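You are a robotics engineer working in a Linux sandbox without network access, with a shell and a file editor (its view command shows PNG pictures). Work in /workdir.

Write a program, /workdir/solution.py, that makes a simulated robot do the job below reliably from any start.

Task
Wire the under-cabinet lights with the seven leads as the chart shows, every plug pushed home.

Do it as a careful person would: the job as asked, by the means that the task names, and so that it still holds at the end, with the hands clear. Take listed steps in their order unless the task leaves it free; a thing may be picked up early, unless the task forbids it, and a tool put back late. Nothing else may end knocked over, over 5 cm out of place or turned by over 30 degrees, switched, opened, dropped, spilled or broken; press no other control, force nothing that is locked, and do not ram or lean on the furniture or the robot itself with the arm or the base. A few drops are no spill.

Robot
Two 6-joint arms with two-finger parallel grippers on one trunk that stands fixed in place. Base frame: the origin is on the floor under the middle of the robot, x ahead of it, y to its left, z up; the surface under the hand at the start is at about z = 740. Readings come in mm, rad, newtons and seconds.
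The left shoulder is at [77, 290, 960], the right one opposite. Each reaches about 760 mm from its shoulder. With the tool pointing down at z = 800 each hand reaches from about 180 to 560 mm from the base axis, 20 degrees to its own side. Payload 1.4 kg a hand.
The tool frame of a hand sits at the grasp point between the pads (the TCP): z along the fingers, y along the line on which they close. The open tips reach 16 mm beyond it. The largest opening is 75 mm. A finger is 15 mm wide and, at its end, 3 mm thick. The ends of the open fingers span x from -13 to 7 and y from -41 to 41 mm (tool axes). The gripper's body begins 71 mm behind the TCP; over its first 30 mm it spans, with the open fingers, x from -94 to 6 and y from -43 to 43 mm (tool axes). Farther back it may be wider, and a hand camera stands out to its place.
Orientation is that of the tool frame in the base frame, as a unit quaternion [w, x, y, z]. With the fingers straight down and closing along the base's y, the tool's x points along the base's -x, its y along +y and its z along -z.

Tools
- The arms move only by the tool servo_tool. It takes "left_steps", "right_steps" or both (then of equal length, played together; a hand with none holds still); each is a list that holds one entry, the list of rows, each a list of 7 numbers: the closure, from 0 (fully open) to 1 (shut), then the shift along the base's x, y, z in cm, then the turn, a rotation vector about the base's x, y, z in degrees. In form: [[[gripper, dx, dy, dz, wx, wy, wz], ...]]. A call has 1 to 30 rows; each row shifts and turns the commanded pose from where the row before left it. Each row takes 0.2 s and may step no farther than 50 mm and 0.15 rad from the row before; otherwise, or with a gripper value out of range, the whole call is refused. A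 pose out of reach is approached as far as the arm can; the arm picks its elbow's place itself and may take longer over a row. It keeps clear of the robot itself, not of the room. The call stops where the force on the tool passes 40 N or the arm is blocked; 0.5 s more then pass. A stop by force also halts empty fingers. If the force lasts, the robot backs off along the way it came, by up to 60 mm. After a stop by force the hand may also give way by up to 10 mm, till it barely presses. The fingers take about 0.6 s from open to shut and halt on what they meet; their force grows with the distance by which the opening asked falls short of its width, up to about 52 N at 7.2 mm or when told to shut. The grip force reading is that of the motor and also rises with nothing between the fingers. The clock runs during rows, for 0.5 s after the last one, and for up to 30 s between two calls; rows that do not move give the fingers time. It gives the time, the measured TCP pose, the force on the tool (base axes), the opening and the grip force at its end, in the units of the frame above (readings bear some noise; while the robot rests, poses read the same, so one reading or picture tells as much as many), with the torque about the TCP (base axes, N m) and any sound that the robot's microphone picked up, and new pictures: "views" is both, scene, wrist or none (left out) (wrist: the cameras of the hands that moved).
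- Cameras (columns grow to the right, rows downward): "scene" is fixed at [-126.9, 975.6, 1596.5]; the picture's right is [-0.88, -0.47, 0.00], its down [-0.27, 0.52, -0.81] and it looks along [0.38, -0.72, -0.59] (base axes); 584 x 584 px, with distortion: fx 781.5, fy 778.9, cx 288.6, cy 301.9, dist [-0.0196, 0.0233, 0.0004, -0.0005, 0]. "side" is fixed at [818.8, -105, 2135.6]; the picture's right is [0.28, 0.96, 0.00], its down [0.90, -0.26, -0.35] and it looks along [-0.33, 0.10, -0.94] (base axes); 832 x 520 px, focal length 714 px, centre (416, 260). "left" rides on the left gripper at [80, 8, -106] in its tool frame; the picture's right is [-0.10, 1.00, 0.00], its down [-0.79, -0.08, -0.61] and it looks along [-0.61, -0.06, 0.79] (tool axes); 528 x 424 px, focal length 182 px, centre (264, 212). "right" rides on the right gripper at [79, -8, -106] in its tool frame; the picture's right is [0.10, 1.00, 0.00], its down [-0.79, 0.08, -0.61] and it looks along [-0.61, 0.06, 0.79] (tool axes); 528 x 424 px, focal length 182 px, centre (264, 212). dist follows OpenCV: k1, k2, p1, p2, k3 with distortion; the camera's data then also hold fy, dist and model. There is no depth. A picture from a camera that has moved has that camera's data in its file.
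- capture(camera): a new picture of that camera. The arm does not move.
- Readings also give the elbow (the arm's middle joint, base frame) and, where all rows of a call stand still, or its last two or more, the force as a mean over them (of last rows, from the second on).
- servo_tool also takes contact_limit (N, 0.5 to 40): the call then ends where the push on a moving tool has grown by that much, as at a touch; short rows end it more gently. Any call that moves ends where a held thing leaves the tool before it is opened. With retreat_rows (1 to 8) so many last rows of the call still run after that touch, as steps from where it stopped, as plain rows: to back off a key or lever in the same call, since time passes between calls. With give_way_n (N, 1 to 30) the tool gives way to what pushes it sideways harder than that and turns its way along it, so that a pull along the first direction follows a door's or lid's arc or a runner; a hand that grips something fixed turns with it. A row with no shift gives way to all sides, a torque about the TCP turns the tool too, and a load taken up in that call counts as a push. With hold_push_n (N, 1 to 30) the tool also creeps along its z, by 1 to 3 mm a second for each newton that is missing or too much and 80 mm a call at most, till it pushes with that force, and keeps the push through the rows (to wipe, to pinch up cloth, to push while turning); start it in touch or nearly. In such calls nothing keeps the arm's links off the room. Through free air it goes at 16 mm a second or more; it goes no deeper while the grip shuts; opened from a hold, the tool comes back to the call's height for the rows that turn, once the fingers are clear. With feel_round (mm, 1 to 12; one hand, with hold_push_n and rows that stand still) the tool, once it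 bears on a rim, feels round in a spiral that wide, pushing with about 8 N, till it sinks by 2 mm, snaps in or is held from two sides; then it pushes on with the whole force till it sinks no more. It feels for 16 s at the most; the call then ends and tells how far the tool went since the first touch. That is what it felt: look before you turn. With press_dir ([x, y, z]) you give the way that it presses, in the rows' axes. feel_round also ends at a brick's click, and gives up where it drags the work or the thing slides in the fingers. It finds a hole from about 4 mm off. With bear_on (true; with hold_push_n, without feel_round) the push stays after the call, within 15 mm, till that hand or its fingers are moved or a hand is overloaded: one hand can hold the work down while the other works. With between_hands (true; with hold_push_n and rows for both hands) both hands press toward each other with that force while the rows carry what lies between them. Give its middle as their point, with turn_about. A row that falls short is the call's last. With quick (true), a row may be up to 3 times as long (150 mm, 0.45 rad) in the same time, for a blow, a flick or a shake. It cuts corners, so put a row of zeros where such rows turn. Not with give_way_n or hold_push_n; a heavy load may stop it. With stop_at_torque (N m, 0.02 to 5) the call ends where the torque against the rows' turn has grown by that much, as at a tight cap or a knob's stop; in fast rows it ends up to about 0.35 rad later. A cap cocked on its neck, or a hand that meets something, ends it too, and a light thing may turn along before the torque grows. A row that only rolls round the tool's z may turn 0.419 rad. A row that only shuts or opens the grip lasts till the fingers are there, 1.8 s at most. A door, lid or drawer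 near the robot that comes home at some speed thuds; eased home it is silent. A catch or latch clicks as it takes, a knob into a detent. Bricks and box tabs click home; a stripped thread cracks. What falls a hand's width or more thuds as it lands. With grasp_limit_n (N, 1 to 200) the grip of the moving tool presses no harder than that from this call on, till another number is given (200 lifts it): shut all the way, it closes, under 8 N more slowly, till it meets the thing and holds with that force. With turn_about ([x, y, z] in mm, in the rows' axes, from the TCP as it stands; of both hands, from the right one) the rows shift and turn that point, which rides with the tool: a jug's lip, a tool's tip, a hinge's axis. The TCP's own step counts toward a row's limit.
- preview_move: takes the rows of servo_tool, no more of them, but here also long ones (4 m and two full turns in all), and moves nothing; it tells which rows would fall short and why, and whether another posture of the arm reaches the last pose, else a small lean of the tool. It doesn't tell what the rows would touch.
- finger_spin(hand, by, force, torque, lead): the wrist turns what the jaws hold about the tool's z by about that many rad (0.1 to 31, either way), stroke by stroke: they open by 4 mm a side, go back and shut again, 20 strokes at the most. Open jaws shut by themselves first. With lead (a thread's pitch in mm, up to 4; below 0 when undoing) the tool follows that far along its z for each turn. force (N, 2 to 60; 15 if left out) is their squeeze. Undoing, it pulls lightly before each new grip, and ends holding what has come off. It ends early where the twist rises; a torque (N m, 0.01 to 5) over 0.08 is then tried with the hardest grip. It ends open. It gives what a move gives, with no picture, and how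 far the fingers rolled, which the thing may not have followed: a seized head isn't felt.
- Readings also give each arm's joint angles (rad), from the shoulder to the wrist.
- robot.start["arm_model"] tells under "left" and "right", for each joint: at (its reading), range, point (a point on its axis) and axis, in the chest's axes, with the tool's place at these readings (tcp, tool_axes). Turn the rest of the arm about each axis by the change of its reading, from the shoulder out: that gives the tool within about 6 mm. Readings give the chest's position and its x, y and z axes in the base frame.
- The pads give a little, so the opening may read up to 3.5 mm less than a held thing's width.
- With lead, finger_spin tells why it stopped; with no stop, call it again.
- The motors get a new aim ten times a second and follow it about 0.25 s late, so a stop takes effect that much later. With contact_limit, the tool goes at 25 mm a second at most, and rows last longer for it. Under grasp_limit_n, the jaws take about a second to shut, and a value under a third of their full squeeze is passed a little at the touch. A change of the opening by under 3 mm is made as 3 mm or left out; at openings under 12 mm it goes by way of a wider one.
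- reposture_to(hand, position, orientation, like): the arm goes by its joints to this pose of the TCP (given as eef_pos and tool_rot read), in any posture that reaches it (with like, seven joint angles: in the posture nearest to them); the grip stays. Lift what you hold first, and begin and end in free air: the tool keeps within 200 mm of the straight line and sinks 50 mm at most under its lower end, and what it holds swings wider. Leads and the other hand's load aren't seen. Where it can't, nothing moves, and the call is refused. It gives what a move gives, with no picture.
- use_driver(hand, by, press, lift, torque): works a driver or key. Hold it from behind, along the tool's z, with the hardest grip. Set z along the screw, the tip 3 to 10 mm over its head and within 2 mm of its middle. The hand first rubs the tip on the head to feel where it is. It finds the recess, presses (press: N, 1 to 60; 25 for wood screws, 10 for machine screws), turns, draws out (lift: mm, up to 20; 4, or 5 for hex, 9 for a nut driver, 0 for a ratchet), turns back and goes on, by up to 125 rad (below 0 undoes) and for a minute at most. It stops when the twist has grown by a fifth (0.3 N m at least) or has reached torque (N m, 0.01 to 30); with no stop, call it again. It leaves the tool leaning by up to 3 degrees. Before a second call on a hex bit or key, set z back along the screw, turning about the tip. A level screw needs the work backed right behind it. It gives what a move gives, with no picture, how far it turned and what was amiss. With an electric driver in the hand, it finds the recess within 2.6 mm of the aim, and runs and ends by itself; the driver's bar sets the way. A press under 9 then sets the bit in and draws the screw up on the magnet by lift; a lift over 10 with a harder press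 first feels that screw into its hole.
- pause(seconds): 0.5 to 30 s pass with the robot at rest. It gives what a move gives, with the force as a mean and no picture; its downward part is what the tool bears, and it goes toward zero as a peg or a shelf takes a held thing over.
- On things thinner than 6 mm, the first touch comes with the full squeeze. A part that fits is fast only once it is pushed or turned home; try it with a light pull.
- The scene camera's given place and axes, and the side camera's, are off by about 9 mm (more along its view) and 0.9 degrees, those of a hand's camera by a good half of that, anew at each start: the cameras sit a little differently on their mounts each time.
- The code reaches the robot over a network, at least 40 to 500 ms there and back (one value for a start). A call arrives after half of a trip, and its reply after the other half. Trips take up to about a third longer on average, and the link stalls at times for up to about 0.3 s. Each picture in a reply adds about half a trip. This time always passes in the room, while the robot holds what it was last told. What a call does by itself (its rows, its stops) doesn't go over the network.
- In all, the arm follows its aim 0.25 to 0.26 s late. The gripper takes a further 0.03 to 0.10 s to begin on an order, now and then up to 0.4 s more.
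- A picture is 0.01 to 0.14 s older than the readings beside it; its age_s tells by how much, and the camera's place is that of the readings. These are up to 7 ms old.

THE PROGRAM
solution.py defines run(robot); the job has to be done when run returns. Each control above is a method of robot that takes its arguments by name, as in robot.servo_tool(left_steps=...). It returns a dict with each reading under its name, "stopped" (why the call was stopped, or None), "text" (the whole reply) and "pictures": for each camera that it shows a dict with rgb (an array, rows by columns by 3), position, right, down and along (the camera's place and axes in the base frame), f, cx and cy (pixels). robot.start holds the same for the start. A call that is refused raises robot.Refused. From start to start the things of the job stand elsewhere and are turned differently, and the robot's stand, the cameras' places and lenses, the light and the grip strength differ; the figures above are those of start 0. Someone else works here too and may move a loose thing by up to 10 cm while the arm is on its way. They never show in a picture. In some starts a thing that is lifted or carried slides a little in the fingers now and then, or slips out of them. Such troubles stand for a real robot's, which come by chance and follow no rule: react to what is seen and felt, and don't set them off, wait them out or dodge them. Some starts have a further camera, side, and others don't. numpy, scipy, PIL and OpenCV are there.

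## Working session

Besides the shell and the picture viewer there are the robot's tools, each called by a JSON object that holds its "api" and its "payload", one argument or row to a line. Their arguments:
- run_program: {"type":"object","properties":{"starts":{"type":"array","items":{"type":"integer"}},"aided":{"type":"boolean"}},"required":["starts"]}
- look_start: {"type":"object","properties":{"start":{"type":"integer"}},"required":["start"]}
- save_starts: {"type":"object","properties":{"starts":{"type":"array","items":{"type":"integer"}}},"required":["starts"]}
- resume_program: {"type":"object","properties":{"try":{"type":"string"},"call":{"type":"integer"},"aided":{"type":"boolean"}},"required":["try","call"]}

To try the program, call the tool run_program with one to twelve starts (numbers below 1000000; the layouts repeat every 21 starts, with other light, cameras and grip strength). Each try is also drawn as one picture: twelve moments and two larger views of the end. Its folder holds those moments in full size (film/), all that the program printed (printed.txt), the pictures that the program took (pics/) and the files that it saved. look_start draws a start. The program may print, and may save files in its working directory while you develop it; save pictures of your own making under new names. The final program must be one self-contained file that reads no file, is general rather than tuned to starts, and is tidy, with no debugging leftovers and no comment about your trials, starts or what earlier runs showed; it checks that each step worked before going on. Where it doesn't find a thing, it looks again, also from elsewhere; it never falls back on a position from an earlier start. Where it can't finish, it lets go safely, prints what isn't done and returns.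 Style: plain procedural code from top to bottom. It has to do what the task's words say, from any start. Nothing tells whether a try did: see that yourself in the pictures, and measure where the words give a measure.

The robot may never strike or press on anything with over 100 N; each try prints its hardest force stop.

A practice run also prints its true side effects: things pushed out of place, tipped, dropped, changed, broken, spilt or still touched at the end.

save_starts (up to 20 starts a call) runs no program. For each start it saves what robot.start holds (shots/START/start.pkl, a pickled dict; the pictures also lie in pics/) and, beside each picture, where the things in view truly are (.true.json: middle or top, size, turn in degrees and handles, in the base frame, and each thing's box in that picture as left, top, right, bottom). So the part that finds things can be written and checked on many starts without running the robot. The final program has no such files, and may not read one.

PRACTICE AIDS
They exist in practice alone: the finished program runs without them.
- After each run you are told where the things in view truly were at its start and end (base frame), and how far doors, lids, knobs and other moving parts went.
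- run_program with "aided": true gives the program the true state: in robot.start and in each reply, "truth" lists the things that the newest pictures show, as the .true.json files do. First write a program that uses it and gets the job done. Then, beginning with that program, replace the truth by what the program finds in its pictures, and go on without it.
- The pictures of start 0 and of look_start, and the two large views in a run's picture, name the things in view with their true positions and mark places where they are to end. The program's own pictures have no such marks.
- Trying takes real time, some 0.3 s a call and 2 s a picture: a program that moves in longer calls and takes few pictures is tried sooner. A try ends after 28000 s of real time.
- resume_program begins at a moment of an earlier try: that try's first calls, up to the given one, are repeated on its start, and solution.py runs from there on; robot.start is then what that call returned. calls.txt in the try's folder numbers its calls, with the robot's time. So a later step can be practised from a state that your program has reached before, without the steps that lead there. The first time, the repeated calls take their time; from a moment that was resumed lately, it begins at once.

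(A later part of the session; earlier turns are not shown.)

```bash
cd /workdir && cat src/e_handling.py
```

```text
# ---------------------------------------------------------------- looking over the table

def find_batten(robot):
    """Looks at the batten from several poses, which also tells how each arm's readings err."""
    views = {hand: [] for hand in HANDS}
    poses = [(380, 130, 900, 0, 10), (330, 300, 900, 0, -5), (400, 400, 860, 15, 25), (400, 200, 850, -20, 35),
             (330, 330, 930, -30, 0), (360, 160, 880, -10, 15), (380, 260, 860, 20, 20), (300, 200, 900, 0, 20)]
    for x, y, z, yaw, tilt in poses * 2:
        reply = play(robot, {hand: [hand_pose([x, SIDE[hand] * y, z], SIDE[hand] * yaw, tilt)] for hand in HANDS},
                     pictures=True)
        for hand in HANDS:
            views[hand].append(view_from(robot, hand, reply))
            (place_view if ARM[hand]["sightings"] else first_sighting)(views[hand][-1])
        if all(len(ARM[hand]["sightings"]) >= 5 for hand in HANDS):
            if all([measure_fingertips(hand, views[hand]) for hand in HANDS]):
                return True
    return False


def viewpoint(hand, place, tilt):
    """A fingertip pose that puts the camera at or near this place, with this tilt or as little more as it takes."""
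    inward = unit(np.r_[(from_base(hand, [60, 300 * SIDE[hand], 0]) - place)[:2], 0])
    for back in range(0, 200, 25):
        for more in range(0, 11 - tilt, 10):
            target = hand_pose([0, 0, 0], 0, tilt + more)
            target[:3, 3] = place + back * inward - (target @ inverse(ARM[hand]["tips"]))[:3, 3]
            if reading_for(hand, target)[2]:
                return target
    return parking(hand)


def survey(robot, turn):
    """Pictures of the whole table from both hands; each turn takes them from slightly other places.
    In free air it also shows how far the hands' aims have strayed from where they come to rest."""
    middle = from_base("left", [400, 0, 740])[1]
    rows = {"left": np.linspace(460, middle + 10, 7), "right": np.linspace(middle - 10, -555, 7)}
    stray = np.random.default_rng(turn).uniform(-15, 15, (7, 2))
    order = range(7)
    if sum(abs(tips(hand)[1, 3] - rows[hand][0]) - abs(tips(hand)[1, 3] - rows[hand][-1]) for hand in HANDS) > 0:
        order = reversed(order)
    views, lags = [], []
    for hand in HANDS:
        set_gap(hand, 13)
    for index in order:
        x, tilt = ((-125, -10), (-225, -20), (-140, 0))[(index + turn) % 3]
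        places = {hand: np.r_[stray[index] + [x, rows[hand][index]], 220] for hand in HANDS}
        reply = travel(robot, {hand: viewpoint(hand, places[hand], tilt) for hand in HANDS}, pictures=True)
        lags = [] if reply["stopped"] else lags + [[offset(ARM[hand]["tool"], ARM[hand]["aim"]) for hand in HANDS]]
        views += [look(robot, hand, reply) for hand in HANDS]
    for hand, lag in zip(HANDS, np.mean(lags, 0) if len(lags) > 2 else ()):
        ARM[hand]["aim"] = nudged(ARM[hand]["aim"], lag)
    return [view for view in views if not view["doubtful"]]


# ---------------------------------------------------------------- taking a plug up and laying it down

ON_TABLE = np.diag(np.r_[2, 2, 0.5, 0.03, 0.02, 0.07] ** 2)
TOP_EDGES = ((-11.0, 6.2), (10.6, 6.6))


def grip_pose(plug, grip):
    """Where the fingertips go to take this plug."""
    unrolled = pose(plug[:3, 3], heading_axes(yaw_of(plug[:3, 0]), np.degrees(np.arcsin(plug[2, 0]))))
    return unrolled @ hand_pose([grip["shift"], 0, grip["height"] - BODY[2]], grip["flip"], grip["tilt"])


def holds_plug(hand):
    return 11.5 < ARM[hand]["gap"] < 14.6


def let_go(robot, hand, gap=26):
    """Opens the fingers where they are and lifts them clear."""
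    set_gap(hand, gap)
    play(robot, {hand: [ARM[hand]["tool"]]}, rest=1)
    now = tips(hand)
    move(robot, hand, shifted(now @ pose([0, 0, -12]), z=max(25, CLEAR_HEIGHT - 10 - now[2, 3])))


def hover(robot, hand, target, gap, **options):
    """Brings the open hand above this pose, and the other one out of its way."""
    other = HANDS[hand == "left"]
    set_gap(hand, gap)
    return travel(robot, {hand: shifted(target, z=32), other: parking(other)}, **options)


def close_at(robot, hand, target):
    """Goes down to this pose and shuts the fingers there; tells whether it has, or something was in the way."""
    move(robot, hand, shifted(target, z=16))
    if settle(robot, hand, shifted(target, z=13), 2.0) > 7:
        return False
    play(robot, {hand: [nudged(ARM[hand]["aim"], offset(target, tips(hand)))]}, pace=8)
    if settle(robot, hand, target, 1.2) > 7:
        return False
    set_gap(hand, 0)
    play(robot, {hand: [ARM[hand]["aim"]]}, rest=2)
    return True


def take_up(robot, hand, plug, grip):
    """Grips a lying plug and notes its pose in the fingertips' frame; tells whether it is held."""
    reply = hover(robot, hand, grip_pose(plug["pose"], grip), grip["gap"], pictures=True)
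    for source in (reply, None):
        lying, share = fit_plug([look(robot, hand, source)], plug["pose"], ON_TABLE, plug["colour"], (4, 3, 2, 2))
        if share > 0.3:
            break
    if not (reply["arrived"] and share > 0.3 and close_at(robot, hand, grip_pose(lying, grip)) and holds_plug(hand)):
        let_go(robot, hand, max(grip["gap"], ARM[hand]["gap"] + 6))
        return False
    held = inverse(tips(hand)) @ lying
    axis = unit(held[:3, 0] * [1, 0, 1])
    across = np.array([0, np.sign(held[1, 1]), 0])
    ARM[hand]["held"] = pose(held[:3, 3] * [1, 0, 1], np.c_[axis, across, np.cross(axis, across)])
    return True


def hand_for(hand, plug):
    """Where the fingertips are when the plug that they hold is at this pose."""
    return plug @ inverse(ARM[hand]["held"])


def lay_down(robot, hand, place):
    """Lays the held plug on the table at this pose, coming in pin first so that its cable trails."""
    target = hand_for(hand, place)
    if travel(robot, {hand: shifted(target, *(-30 * place[:2, 0]), 30)}, 60, pace=25)["arrived"]:
        move(robot, hand, shifted(target, z=8), shifted(target, z=-1), pace=15)


def within_reach(hand, place, yaw, tilt):
    """The fingertips at this place, with this tilt or as little more as it takes; None if none reaches it."""
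    poses = (hand_pose(place, yaw, more) for more in np.arange(tilt, 91, 10))
    return next((target for target in poses if reading_for(hand, target)[2]), None)


def laying_path(hand, colour, tilt, landing, goal):
    """Fingertip poses that let a hanging lead down with its free plug at the landing, and then go on toward the goal."""
    high, x, y = CABLE_LENGTH[colour] + 95, landing[0] + 50, landing[1]
    stages = [((x, y, high), 45), ((x, y, high - 55), 35), ((x - 30, y, high - 150), 15),
              ((x - 30, (y + goal[1]) / 2, 180), 0), (((x - 30 + goal[0]) / 2, goal[1], 120), -15)]
    path = [within_reach(hand, place, 0, tilt + more) for place, more in stages]
    return None if any(stage is None for stage in path) else path


def lift_out(robot, hand, path):
    """Lifts the held lead till it hangs free of all others, and lays it out anew on top of them.
    Where it catches on the way up, it is let down again."""
    now = tips(hand)
    yaw, tilt = yaw_and_tilt(hand, now)
    rise = [within_reach(hand, (-130, now[1, 3], z), part * yaw, tilt + more)
            for z, part, more in ((200, 0.6, 10), (310, 0.3, 25), (path[0][2, 3], 0, 45))]
    rise = [shifted(now, z=65)] + [stage for stage in rise if stage is not None]
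    if not (move(robot, hand, *rise, pace=24, contact_limit=22)["arrived"]
            and move(robot, hand, path[0], pace=24, rest=3)["arrived"]):
        travel(robot, {hand: shifted(now, z=65)}, pace=20)
        return False
    return move(robot, hand, *path[1:], pace=18)["arrived"]


def fit_held_plug(view, fingers, held):
    """The plug's pose in the fingertips' frame as this view shows it. It may have slid or swivelled between
    the pads, which shows in the rear and front edges of its top face."""
    lift, pitch = (part.reshape(-1, 1) for part in np.meshgrid(np.arange(-4, 4.1, 0.2), np.arange(-24, 24.1, 0.5)))
    cos, sin, edges, steps = np.cos(np.radians(pitch)), np.sin(np.radians(pitch)), [], []
    for x, z in TOP_EDGES:
        points = np.stack(np.broadcast_arrays(x * cos - z * sin, [-4, -3, -2, 2, 3, 4], x * sin + z * cos + lift), -1)
        edges.append(project(view["camera"], carry_points(fingers @ held, points)))
        before, after = (sample(view["image"], edges[-1] + [0, way], cv2.INTER_CUBIC).mean(1) for way in (-0.5, 0.5))
        steps.append(np.log((np.maximum(after, 0) + 10) / (np.maximum(before, 0) + 10)))
    rear, front = (edge.mean(1) for edge in edges)
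    shows = (front[:, 1] > rear[:, 1] + 2.5) & (on_level(view["camera"], front + [0, 3], 0.0)[:, 0] < 0)
    score = np.log((np.maximum(-steps[0].mean(1), 0) + 0.04) * (np.linalg.norm(steps[1], axis=1) * shows + 0.07))
    best = np.argmax(score - 0.25 * np.log((1 + (lift / 0.8) ** 2) * (1 + (pitch / 2.5) ** 2))[:, 0])
    return held @ pose([0, 0, lift[best, 0]], heading_axes(0, pitch[best, 0]))


def check_hold(robot, hand, socket):
    """Looks at the held plug against the bare table and notes how it lies in the fingers now.
    Tells whether it can be pushed home like that."""
    targets = [hand_for(hand, pose([x, SOCKETS[socket], z], heading_axes(0, pitch)))
               for x, z, pitch in ((-130, 56, -30), (-160, 52, -25), (-180, 48, -18), (-180, 44, -10))]
    target = next((target for target in targets if reading_for(hand, target)[2]), targets[-1])
    reply = travel(robot, {hand: target}, 60, pace=25, pictures=True)
    if not reply["arrived"] or not holds_plug(hand):
        return False
    view = look(robot, hand, reply)
    ARM[hand]["held"] = fit_held_plug(view, tips(hand), ARM[hand]["held"])
    home = hand_for(hand, pose([SEATED_X, SOCKETS[socket], SOCKET_Z]))
    return 24 < yaw_and_tilt(hand, home)[1] < 53 and reading_for(hand, home)[2]


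# ---------------------------------------------------------------- pushing a plug home

STIFFNESS = np.array([80, 80, 80, 10, 10, 10.0])
# Where the pin is aimed, in turn: aside of the socket's middle and above it.
AIMS = [(0, 1.3), (0, 1.3), (0, 3.2), (0, 1.3), (2.2, 1.3), (-2.2, 1.3), (0, 1.3), (0, -1.2), (0, 4.8)]
# The pushes (N) with the first grip and with each new one.
PUSHES = [(17, 21, 23), (21, 24), (25, 28)]
MISSES = Counter()


def press(robot, hand, target, forces):
    """Pushes along x with each force in turn (N). The joints are soft, so each is told to go beyond its
    place by just as much as it yields under that force: the hand then neither tips nor climbs."""
    angles = reading_for(hand, target)[1]
    axes, points, tool = chain(hand, angles)
    yielding = np.cross(axes, carry_points(tool, [7.4, 0, 13.5]) + [0, 0, 4] - points)[:, 0] / 1000 / STIFFNESS
    return play(robot, {hand: [chain(hand, angles + force * yielding)[2] for force in forces]}, pace=45)


def swell(force):
    """Forces that rise to this one, stay about it for a moment and fall off again."""
    rise = list(np.linspace(0, force, int(np.ceil(abs(force) / 3.9)) + 1))
    return rise[1:] + [0.92 * force, force] + rise[-2::-1]


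def pin_end(hand, colour, socket):
    """Where the end of the held plug's pin is, from the middle of the socket's mouth."""
    return carry_points(tips(hand) @ ARM[hand]["held"], [PIN_END[colour], 0, 0]) - [0, SOCKETS[socket], SOCKET_Z]


def pin_is_in(hand, colour, socket):
    depth, *aside = pin_end(hand, colour, socket)
    return holds_plug(hand) and (ARM[hand]["snapped"] or (depth > -2.5 and np.linalg.norm(aside) < 6))


def start_pin(robot, hand, colour, socket, mouth):
    """Sets the pin into the mouth of the socket; tells whether the socket holds it against a light pull."""
    reply = move(robot, hand, shifted(mouth, -56, 0, 5), shifted(mouth, -42), pace=12, pictures=True)
    look(robot, hand, reply, ARM[hand]["held"])
    if not (reply["arrived"] and holds_plug(hand)):
        return False
    move(robot, hand, shifted(mouth, -24), pace=6)
    if not creep(robot, hand, [shifted(mouth, x) for x in (-16, -10, -4, 6)], pace=3.0):
        return False
    depth, *aside = offset(tips(hand), mouth)[:3]
    if np.linalg.norm(aside) > 3.5 and depth < 0:
        return False
    press(robot, hand, shifted(mouth, 2), swell(14) + [-2.5, -2.5])
    return pin_is_in(hand, colour, socket)


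def stays_in(robot, hand, home):
    """Tries the plug with a light pull."""
    before = tips(hand)[0, 3]
    press(robot, hand, home, [-2, -4, -4, -4])
    firm = holds_plug(hand) and tips(hand)[0, 3] > before - 5
    press(robot, hand, home, [0])
    return firm


def grip_anew(robot, hand, socket):
    """Takes a plug that stands in its socket by its rear. That rids it of any slant that makes it bind,
    and the fingers can't meet the unit before it is home."""
    plug = pose([SEATED_X - 3.5, SOCKETS[socket], SOCKET_Z])
    tilt = np.clip(yaw_and_tilt(hand, tips(hand))[1], 30, 45)
    target = grip_pose(plug, {"shift": -6, "height": 4, "flip": 0, "tilt": tilt})
    set_gap(hand, 22)
    play(robot, {hand: [ARM[hand]["aim"]]}, rest=1)
    settle(robot, hand, target, 1.0, 3)
    set_gap(hand, 0)
    play(robot, {hand: [ARM[hand]["aim"]]}, rest=2)
    ARM[hand]["held"] = inverse(tips(hand)) @ plug
    return shifted(tips(hand), 3.5)


def push_home(robot, hand, colour, socket, home):
    """Pushes harder and harder till the plug snaps in; tells whether it has, and holds."""
    for count, forces in enumerate(PUSHES[:2 + min(MISSES[socket], 1)]):
        if count:
            if not (stays_in(robot, hand, home) and pin_is_in(hand, colour, socket)):
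                return False
            home = grip_anew(robot, hand, socket)
        for force in forces:
            if not ARM[hand]["snapped"] and pin_is_in(hand, colour, socket):
                press(robot, hand, home, swell(force))
        if ARM[hand]["snapped"] or not pin_is_in(hand, colour, socket):
            break
    return ARM[hand]["snapped"] and stays_in(robot, hand, home)


def plug_in(robot, hand, colour, socket):
    """Takes the held plug to its socket and pushes it home. Where that fails, the plug is clear of the socket."""
    for _ in range(3):
        if not check_hold(robot, hand, socket):
            return False
        (aside, above), ARM[hand]["snapped"] = AIMS[MISSES[socket] % len(AIMS)], False
        mouth = hand_for(hand, pose([-PIN_END[colour], SOCKETS[socket] + aside, SOCKET_Z + above]))
        if start_pin(robot, hand, colour, socket, mouth):
            if push_home(robot, hand, colour, socket, shifted(mouth, PIN_END[colour] + SEATED_X)):
                return True
            if pin_is_in(hand, colour, socket):
                press(robot, hand, shifted(mouth, -12), swell(-14))
        MISSES[socket] += 1
        if not holds_plug(hand):
            return False
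        move(robot, hand, shifted(tips(hand), -25, 0, 20))
    return False
```

```bash
cd /workdir && cat src/f_plan.py
```

```text
# ---------------------------------------------------------------- how to take a plug, and where to lay it

TILTS = (35, 40, 30, 45)
LEAST_ROOM = -2.5
FAILED_GRIPS = []
DETOURS = Counter()


def cable_points(path):
    return np.linspace(path[:-1], path[1:], 3, endpoint=False).reshape(-1, 3)


def obstacles(leads, plugs):
    """Balls (x, y, z, radius) that stand for these leads' cables and these plugs, seated ones with a margin."""
    balls, along = [np.zeros((0, 4))], np.arange(-22, 23, 2.0)
    for points in [cable_points(lead["path"]) for lead in leads if lead["path"] is not None]:
        balls.append(np.c_[points, np.full(len(points), 2.0)])
    for plug in plugs:
        radii = np.where(np.abs(along) < 8, 7.5, 3.5) + 4 * bool(plug["socket"])
        balls.append(np.c_[carry_points(plug["pose"], np.outer(along, [1, 0, 0])), radii])
    return np.vstack(balls)


def without(things, *these):
    return [thing for thing in things if not any(thing is this for this in these)]


def clearance(balls, place):
    """How free the table is round this place, from 0 to 45; plugs and raised cables count from farther off."""
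    apart = np.linalg.norm(balls[:, :2] - place[:2], axis=1)
    return np.min(np.where(balls[:, 2] + balls[:, 3] > 9, apart, 25 + apart), initial=45)


def room_for(plug, grip, balls):
    """By how much the fingers miss what lies round the plug (mm; below 0 where they'd meet or pinch it)."""
    target = grip_pose(plug, grip)
    along, across, up = ((balls[:, :3] - target[:3, 3]) @ heading_axes(yaw_of(plug[:3, 0]) + grip["flip"])).T
    radius, above = balls[:, 3], np.maximum(up, 0)
    behind = -along - 2 - above * np.tan(np.radians(grip["tilt"]))
    ahead = along - 6 - above * np.tan(np.radians(48 - grip["tilt"]))
    beside = np.abs(across) - grip["gap"] / 2 - 3 - 0.3 * above
    return np.min(np.max([behind, ahead, beside, -up], 0) - radius, initial=4.0)


def best_grip(plug, balls, tilt, flip=0, shifts=(-5, -7, -3)):
    """The grip at this tilt that leaves the fingers most room. It lies toward the plug's rear,
    since the fingers would otherwise meet the unit before the plug is home."""
    balls = balls[np.linalg.norm(balls[:, :2] - plug[:2, 3], axis=1) < 70]
    grips = [{"tilt": tilt, "flip": flip, "shift": shift, "height": height, "gap": gap}
             for shift in shifts for height in (3, 6.5) for gap in (27, 21)]
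    for grip in grips:
        grip["room"] = room_for(plug, grip, balls)
        grip["worth"] = grip["room"] - 0.4 * abs(grip["shift"] - shifts[0]) - 0.45 * (grip["height"] - 3) \
            - 0.15 * (27 - grip["gap"])
    return max(grips, key=lambda grip: grip["worth"])


def direct_way(plug, socket, balls):
    """A hand and a grip with which a plug at this pose goes straight to the socket; None if there is none."""
    for hand in sorted(HANDS, key=lambda hand: SIDE[hand] * (from_base(hand, [500, 0, 740])[1] - SOCKETS[socket])):
        for tilt in TILTS:
            if reading_for(hand, hand_pose([0, SOCKETS[socket], SOCKET_Z - 4], 0, tilt))[2]:
                grip = best_grip(plug, balls, tilt)
                if grip["room"] > LEAST_ROOM and reachable(hand, grip_pose(plug, grip)):
                    return hand, grip
    return None


def any_ways(plug, balls):
    """All hands and grips that take a plug at this pose, the best first."""
    ways = []
    for tilt, flip in ((35, 0), (20, 0), (0, 0), (0, 180), (20, 180), (35, 180)):
        grip = best_grip(plug, balls, tilt, flip, (-2, 2, -6, 6))
        ways += [(hand, grip) for hand in HANDS if grip["room"] > LEAST_ROOM and reachable(hand, grip_pose(plug, grip))]
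    return sorted(ways, key=lambda way: -min(way[1]["room"], 1))


def handy(place, socket, spread):
    """Whether a plug goes straight to the socket from here, even if it lies turned by this much."""
    return all(direct_way(place @ pose(axes=heading_axes(turn)), socket, np.zeros((0, 4))) for turn in (spread, -spread))


def resting_place(job, ways, balls):
    """One of these ways, and a free place where it can lay the plug down, to go to its socket from there.
    A plug that its cable keeps turning away is laid turned the other way."""
    plug, partner, aim, places = job["plug"], job["partner"], SOCKETS[job["socket"]], []
    against = -np.sign(yaw_of(plug["pose"][:3, 0])) * 25 * (DETOURS[job["socket"]] % 3)
    for x in (-85, -110, -135, -160):
        for y in np.arange(min(plug["pose"][1, 3], aim) - 100, max(plug["pose"][1, 3], aim) + 100, 20):
            for yaw in (0, 25, -25, 50, -50):
                place = pose([x, y, BODY[2]], heading_axes(yaw))
                if not job["tethered"] or span(place, partner["pose"]) < CABLE_LENGTH[plug["colour"]] - 60:
                    cost = 0.02 * abs(y - aim) + 0.02 * abs(x + 110) + 0.06 * abs(yaw - against)
                    places.append((cost - 0.5 * clearance(balls, place[:3, 3]), place))
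    for _, place in sorted(places, key=lambda entry: entry[0]):
        way = next((way for way in ways if reachable(way[0], grip_pose(place, way[1]))), None)
        if way and handy(place, job["socket"], 20):
            return way, place
    return None, None


def landing_for(job, way, goal, balls):
    """Where to let down the free plug of a lead that is carried to this goal, and the hand's path for that."""
    aim, options = SOCKETS[job["other socket"]], []
    for x in (-115, -140, -165):
        for aside in np.r_[30:151:15, -30:-151:-15]:
            landing = pose([x, goal[1] + aside, BODY[2]], heading_axes(np.sign(aside) * 45))
            cost = 0.04 * abs(landing[1, 3] - aim) + 0.15 * abs(abs(aside) - 70) - 0.05 * x - clearance(balls, landing[:3, 3])
            options.append((cost + 25 * (aside * (aim - SOCKETS[job["socket"]]) < 0), landing))
    options.sort(key=lambda option: option[0])
    for choosy in (True, False):
        for _, landing in options[:12] if choosy else options:
            path = laying_path(way[0], job["plug"]["colour"], way[1]["tilt"], landing[:2, 3], goal)
            if path and (not choosy or handy(landing, job["other socket"], 15)):
                return landing, path
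    return None, None


def siding_for(hand, colour, tilt, balls):
    """A free place beyond the last socket on this hand's side, where a lead is out of the way of all joins.
    Gives the poses for its two plugs and the hand's path, or None."""
    first = 450 if hand == "left" else -500
    for beyond in (0, 30, 60):
        for near, far in ((0, 75), (75, 0)):
            place = pose([-100, first + SIDE[hand] * (beyond + near), BODY[2]])
            landing = pose([-115, first + SIDE[hand] * (beyond + far), BODY[2]], heading_axes(SIDE[hand] * 0.6 * (far - near)))
            if min(clearance(balls, at[:3, 3]) for at in (place, landing)) > 40:
                path = laying_path(hand, colour, tilt, landing[:2, 3], place[:2, 3])
                if path and reachable(hand, hand_pose(place[:3, 3], 0, tilt)):
                    return place, landing, path
    return None


# ---------------------------------------------------------------- what to do next

def failures_at(plug):
    """How often grips have lately failed at this plug's place."""
    return sum(grip["weight"] for grip in FAILED_GRIPS if np.linalg.norm(grip["place"] - plug["pose"][:3, 3]) < 15)


def note_failure(at, weight=1.0):
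    FAILED_GRIPS.append({"place": at[:3, 3], "weight": weight})


def under_loop(join, plug):
    """How likely it is that the loop of this join, once it is made, lies on this plug."""
    left, right, (x, y, _) = SOCKETS[join[1]], SOCKETS[join[2]], plug["pose"][:3, 3]
    depth = 38 + (CABLE_LENGTH[join[0]] - 0.6 * (left - right)) / 2.1
    return ramp(y, right - 40, right - 10) * ramp(-y, -left - 40, -left - 10) * ramp(x, -depth - 50, -depth - 10)


def lies_ready(scene, lead, partner, socket, other):
    """Whether one plug of this lead gets to the socket without dragging the other or passing it, which would
    coil the cable, and without hooking a finished lead."""
    finished = [done for done in scene["leads"] if all(plug["socket"] for plug in done["plugs"])]
    if lead["path"] is None or (partner["pose"][1, 3] - SOCKETS[socket]) * np.sign(SOCKETS[other] - SOCKETS[socket]) < 0:
        return False
    own, loops = obstacles([lead], lead["plugs"]), obstacles(finished, [])
    apart = np.min(np.linalg.norm(own[::2, None, :2] - loops[None, ::2, :2], axis=2), initial=np.inf)
    return apart > 6 and span(partner["pose"], pose([SEATED_X, SOCKETS[socket], SOCKET_Z])) < CABLE_LENGTH[lead["colour"]] - 130


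def half_done():
    """For each join with one plug in: the socket that has it and the one that waits."""
    return [(first, second) for join in JOINS for first, second in (join[1:], join[:0:-1])
            if first in TAKEN and second not in TAKEN]


def finishing_jobs(scene):
    """The free plugs of leads whose other plug is in, as far as the cables between them can be told for sure."""
    jobs, waiting = [], dict(half_done())
    for lead in scene["leads"]:
        sure = lead["margin"] > 8 and (lead["cost"] < 80 or scene["complete"][lead["colour"]])
        for plug, partner in (lead["plugs"], lead["plugs"][::-1]):
            if sure and partner["socket"] in waiting:
                jobs.append({"plug": plug, "partner": partner, "lead": lead, "socket": waiting[partner["socket"]],
                             "tethered": True, "lift": False, "burden": 0.0})
    return jobs


def loose_leads(scene):
    """The leads with no plug in, from left to right; a plug whose partner doesn't show stands for a lead."""
    leads = [lead for lead in scene["leads"] if not any(plug["socket"] for plug in lead["plugs"])]
    single = without(scene["plugs"], *[plug for lead in scene["leads"] for plug in lead["plugs"]])
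    leads += [{"colour": plug["colour"], "plugs": [plug, plug], "path": None} for plug in single if not plug["socket"]]
    return sorted(leads, key=lambda lead: -sum(plug["pose"][1, 3] for plug in lead["plugs"]))


def opening_jobs(scene, colour):
    """The plugs of this colour that could begin a join. Leads go to the joins in the order in which they lie."""
    jobs, loose = [], loose_leads(scene)
    joins = [join for join in JOINS if join[0] == colour and join[1] not in TAKEN]
    made = [join for join in JOINS if join[1] in TAKEN]
    leads = [lead for lead in loose if lead["colour"] == colour]
    for rank, lead in enumerate(leads if joins else ()):
        plugs = sorted(lead["plugs"], key=lambda plug: -plug["pose"][1, 3])
        ways = {join: SOCKETS[join[1]] + SOCKETS[join[2]] - sum(plug["pose"][1, 3] for plug in plugs) for join in joins}
        join = joins[rank] if len(leads) == len(joins) else min(joins, key=lambda join: abs(ways[join]))
        cover = [(max(under_loop(join, plug) for plug in other["plugs"]), other) for other in without(loose, lead)]
        burial = sum(share * (2.5 if other["colour"] == "black" else 5) for share, other in cover)
        for end, side in ((0, 0), (1, 1), (0, 1), (1, 0)):
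            plug, partner, socket, other = plugs[end], plugs[1 - end], join[1 + side], join[2 - side]
            lift = end != side or not lies_ready(scene, lead, partner, socket, other)
            burden = burial + 3 * (lead["path"] is None) + 0.6 * lift + 0.3 * (end != side)
            burden += 0.4 * ((ways[join] > 0) == bool(side)) + 1.0 * (not handy(plug["pose"], socket, 0))
            burden += 1.5 * max([under_loop(done, plug) for done in made], default=0)
            jobs.append({"plug": plug, "partner": partner, "lead": lead, "socket": socket, "other socket": other,
                         "tethered": False, "lift": lift, "burden": burden,
                         "buries": [other for share, other in cover if share > 0.4]})
    return jobs


def ranked(scene, jobs):
    """These jobs, the most promising first."""
    for job in jobs:
        job["balls"] = obstacles(scene["leads"], without(scene["plugs"], job["plug"])) - [0, 0, 0, scene["brushing"]]
        job["others"] = obstacles(without(scene["leads"], job["lead"]), without(scene["plugs"], job["plug"], job["partner"]))
        room = best_grip(job["plug"]["pose"], job["balls"], TILTS[0])["room"]
        job["burden"] += 2 * ramp(-room, -2, 2) + 2 * failures_at(job["plug"])
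    return sorted(jobs, key=lambda job: job["burden"])


def open_jobs(scene):
    """What could be done now. A lead that is begun is finished before the next, and the leads
    that a join would bury are set aside before it."""
    if half_done():
        return ranked(scene, finishing_jobs(scene))
    jobs = []
    for job in ranked(scene, [job for colour in COLOURS for job in opening_jobs(scene, colour)]):
        jobs += ranked(scene, [{"plug": plug, "partner": partner, "lead": lead, "socket": None, "burden": 0.0}
                               for lead in job["buries"] if DETOURS["aside"] < 5
                               for plug, partner in (lead["plugs"], lead["plugs"][::-1])])
        jobs.append(job)
    return jobs


def set_aside(robot, job):
    """Lays a lead beyond the end of the batten; False if there is no way to begin."""
    plug = job["plug"]
    for hand, grip in sorted(any_ways(plug["pose"], job["balls"]), key=lambda way: SIDE[way[0]] * plug["pose"][1, 3] < 0):
        siding = not grip["flip"] and siding_for(hand, plug["colour"], grip["tilt"], job["others"])
        if siding:
            if take_up(robot, hand, plug, grip):
                DETOURS["aside"] += 1
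                if lift_out(robot, hand, siding[2]):
                    plug["pose"], job["partner"]["pose"] = siding[:2]
                if holds_plug(hand):
                    lay_down(robot, hand, plug["pose"])
                let_go(robot, hand)
            else:
                note_failure(plug["pose"])
            return True
    return False


def work_on(robot, job):
    """Plugs one plug in, or brings it to where that can be done; False if there is no way to begin."""
    plug, socket = job["plug"], job["socket"]
    if failures_at(plug) > 1.4:
        return False
    if socket is None:
        return set_aside(robot, job)
    way, place = direct_way(plug["pose"], socket, job["balls"]), None
    if way is None:
        way, place = resting_place(job, any_ways(plug["pose"], job["balls"]), job["others" if job["lift"] else "balls"])
    if way is None:
        return False
    hand, grip = way
    if not take_up(robot, hand, plug, grip):
        note_failure(plug["pose"])
        return True
    if job["lift"] and not grip["flip"]:
        landing, path = landing_for(job, way, (-85, SOCKETS[socket]) if place is None else place[:2, 3], job["others"])
        if path and lift_out(robot, hand, path):
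            job["partner"]["pose"] = landing
            job["balls"] = np.vstack([job["others"], obstacles([], [job["partner"]])])
        elif path:
            note_failure(plug["pose"], 2.5)
            place = plug["pose"]
    if place is None and plug_in(robot, hand, plug["colour"], socket):
        TAKEN[socket] = plug["colour"]
        plug.update(seated_plug(socket))
    elif holds_plug(hand):
        if place is None:
            place = resting_place(job, [way], job["balls"])[1]
        else:
            DETOURS[socket] += 1
        plug["pose"] = plug["pose"] if place is None else place
        lay_down(robot, hand, plug["pose"])
    let_go(robot, hand)
    return True


def cable_grips(scene, plug):
    """Places near its free end to take this plug's cable, the best first, and what lies about apart from it."""
    whole, seated = CABLE_LENGTH[plug["colour"]], bool(plug["socket"])
    first, last = (int(length / STRIDE) for length in ((whole - 150, whole - 45) if seated else (18, 150)))
    path = path_to(search_cable(cable_costs(scene["volume"], plug["colour"]), plug["pose"], last + 1), 0)
    balls = obstacles(scene["leads"], without(scene["plugs"], plug))
    own = np.linalg.norm(balls[:, None, :2] - cable_points(path)[:, :2], axis=2).min(1) < 3.5
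    balls, grips = balls[~own | (balls[:, 3] > 2)], []
    for index in range(first, last + 1):
        heading = yaw_of((path[index + 1] - path[index - 1]) * (1 if seated else -1))
        spot, free = {"pose": pose(path[index], heading_axes(heading))}, abs(whole * seated - index * STRIDE)
        for tilt, flip in ((15, 0), (0, 0), (0, 180), (15, 180)) if path[index, 0] > TABLE_EDGE + 10 else ():
            grip = {"tilt": tilt, "flip": flip, "shift": 0, "height": 5, "gap": 20, "free": free, "heading": heading}
            grip["worth"] = room_for(spot["pose"], grip, balls) - 0.03 * free - 0.01 * flip - 4 * failures_at(spot) \
                - 0.1 * path[index, 2]
            grips += [dict(grip, hand=hand, target=grip_pose(spot["pose"], grip)) for hand in HANDS]
    return sorted(grips, key=lambda grip: -grip["worth"]), balls


def drawing_path(grip, seat, balls):
    """Fingertip poses that lift a cable and bring it down on the way to the table's edge, so that its free plug
    trails into the open. They don't tug at a plug that is in its seat. None if there are none."""
    hand, target, free = grip["hand"], grip["target"], grip["free"]
    aim = SOCKETS[dict(half_done())[seat]] if seat else target[1, 3]
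    yaw, height = yaw_and_tilt(hand, target)[0], min(70 + free, 150)
    for y in sorted(aim + np.arange(-80, 81, 20), key=lambda y: 0.05 * abs(y - aim) - clearance(balls, [-110, y])):
        places = np.array([(min(target[0, 3], -60), target[1, 3], height), (-110, y, height), (max(-140 - free, -255), y, 14)])
        if seat:
            tail, reach = carry_points(seated_plug(seat)["pose"], TAIL), CABLE_LENGTH[TAKEN[seat]] - free - 25
            places = tail + (places - tail) * np.minimum(1, reach / np.linalg.norm(places - tail, axis=1, keepdims=True))
        for turn in (grip["heading"], grip["heading"] / 2, 0):
            stages = [within_reach(hand, place, yaw - part * turn, 10) for place, part in zip(places, (0, 1, 1))]
            if all(stage is not None and reachable(hand, stage) for stage in stages):
                return stages
    return None


def draw_out(robot, scene, plug, seat):
    """Takes this plug's cable by a free stretch, to bring a plug that can't be seen or gripped into the open.
    A lead with no plug in a seat is set aside if there is room. False if there is no way to begin."""
    grips, balls = cable_grips(scene, plug)
    for grip in grips:
        hand, target = grip["hand"], grip["target"]
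        stages = reachable(hand, target) and drawing_path(grip, seat, balls)
        if stages:
            note_failure(target)
            siding = not seat and siding_for(hand, plug["colour"], 15, balls)
            if hover(robot, hand, target, 20)["arrived"] and close_at(robot, hand, target) and 1 < ARM[hand]["gap"] < 8:
                if siding:
                    lift_out(robot, hand, siding[2] + [hand_pose([-190, siding[0][1, 3], 14], 0, 0)])
                else:
                    move(robot, hand, shifted(target, z=40), *stages, pace=18, contact_limit=22)
            let_go(robot, hand)
            return True
    return False


def wire_up(robot, leads=()):
    """Looks over the table and does the next job, till all plugs are in or nothing helps any more.
    Where nothing can be done, it looks again and then shifts the lead by its cable."""
    views, idle, most, latest = [], False, 0, 0
    for turn in range(100):
        views = survey(robot, turn) + (views[:14] if idle else [])
        scene = read_scene(views, leads)
        leads = scene["leads"]
        if len(TAKEN) > most:
            most, latest = len(TAKEN), turn
        if len(TAKEN) == 2 * len(JOINS) or turn > latest + 20:
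            return
        for grip in FAILED_GRIPS:
            grip["weight"] *= 0.85
        scene["brushing"] = 4.0 * (turn > latest + 5)
        jobs = open_jobs(scene)
        stuck = [(job["plug"], job["partner"]["socket"]) for job in jobs] + [(seated_plug(seat), seat) for seat, _ in half_done()]
        idle = not (any(work_on(robot, job) for job in jobs) or (idle and any(draw_out(robot, scene, *end) for end in stuck)))


def run(robot):
    set_up_arms(robot.start)
    for record in (TAKEN, MISSES, FAILED_GRIPS, DETOURS):
        record.clear()
    if not find_batten(robot):
        print("Not done: the batten with the lights wasn't found; no lead is plugged in.")
        return
    wire_up(robot)
    travel(robot, {hand: parking(hand) for hand in HANDS})
    for colour, first, second in JOINS:
        if first not in TAKEN or second not in TAKEN:
            print(f"Not done: the {colour} lead from {first} to {second}.")
```

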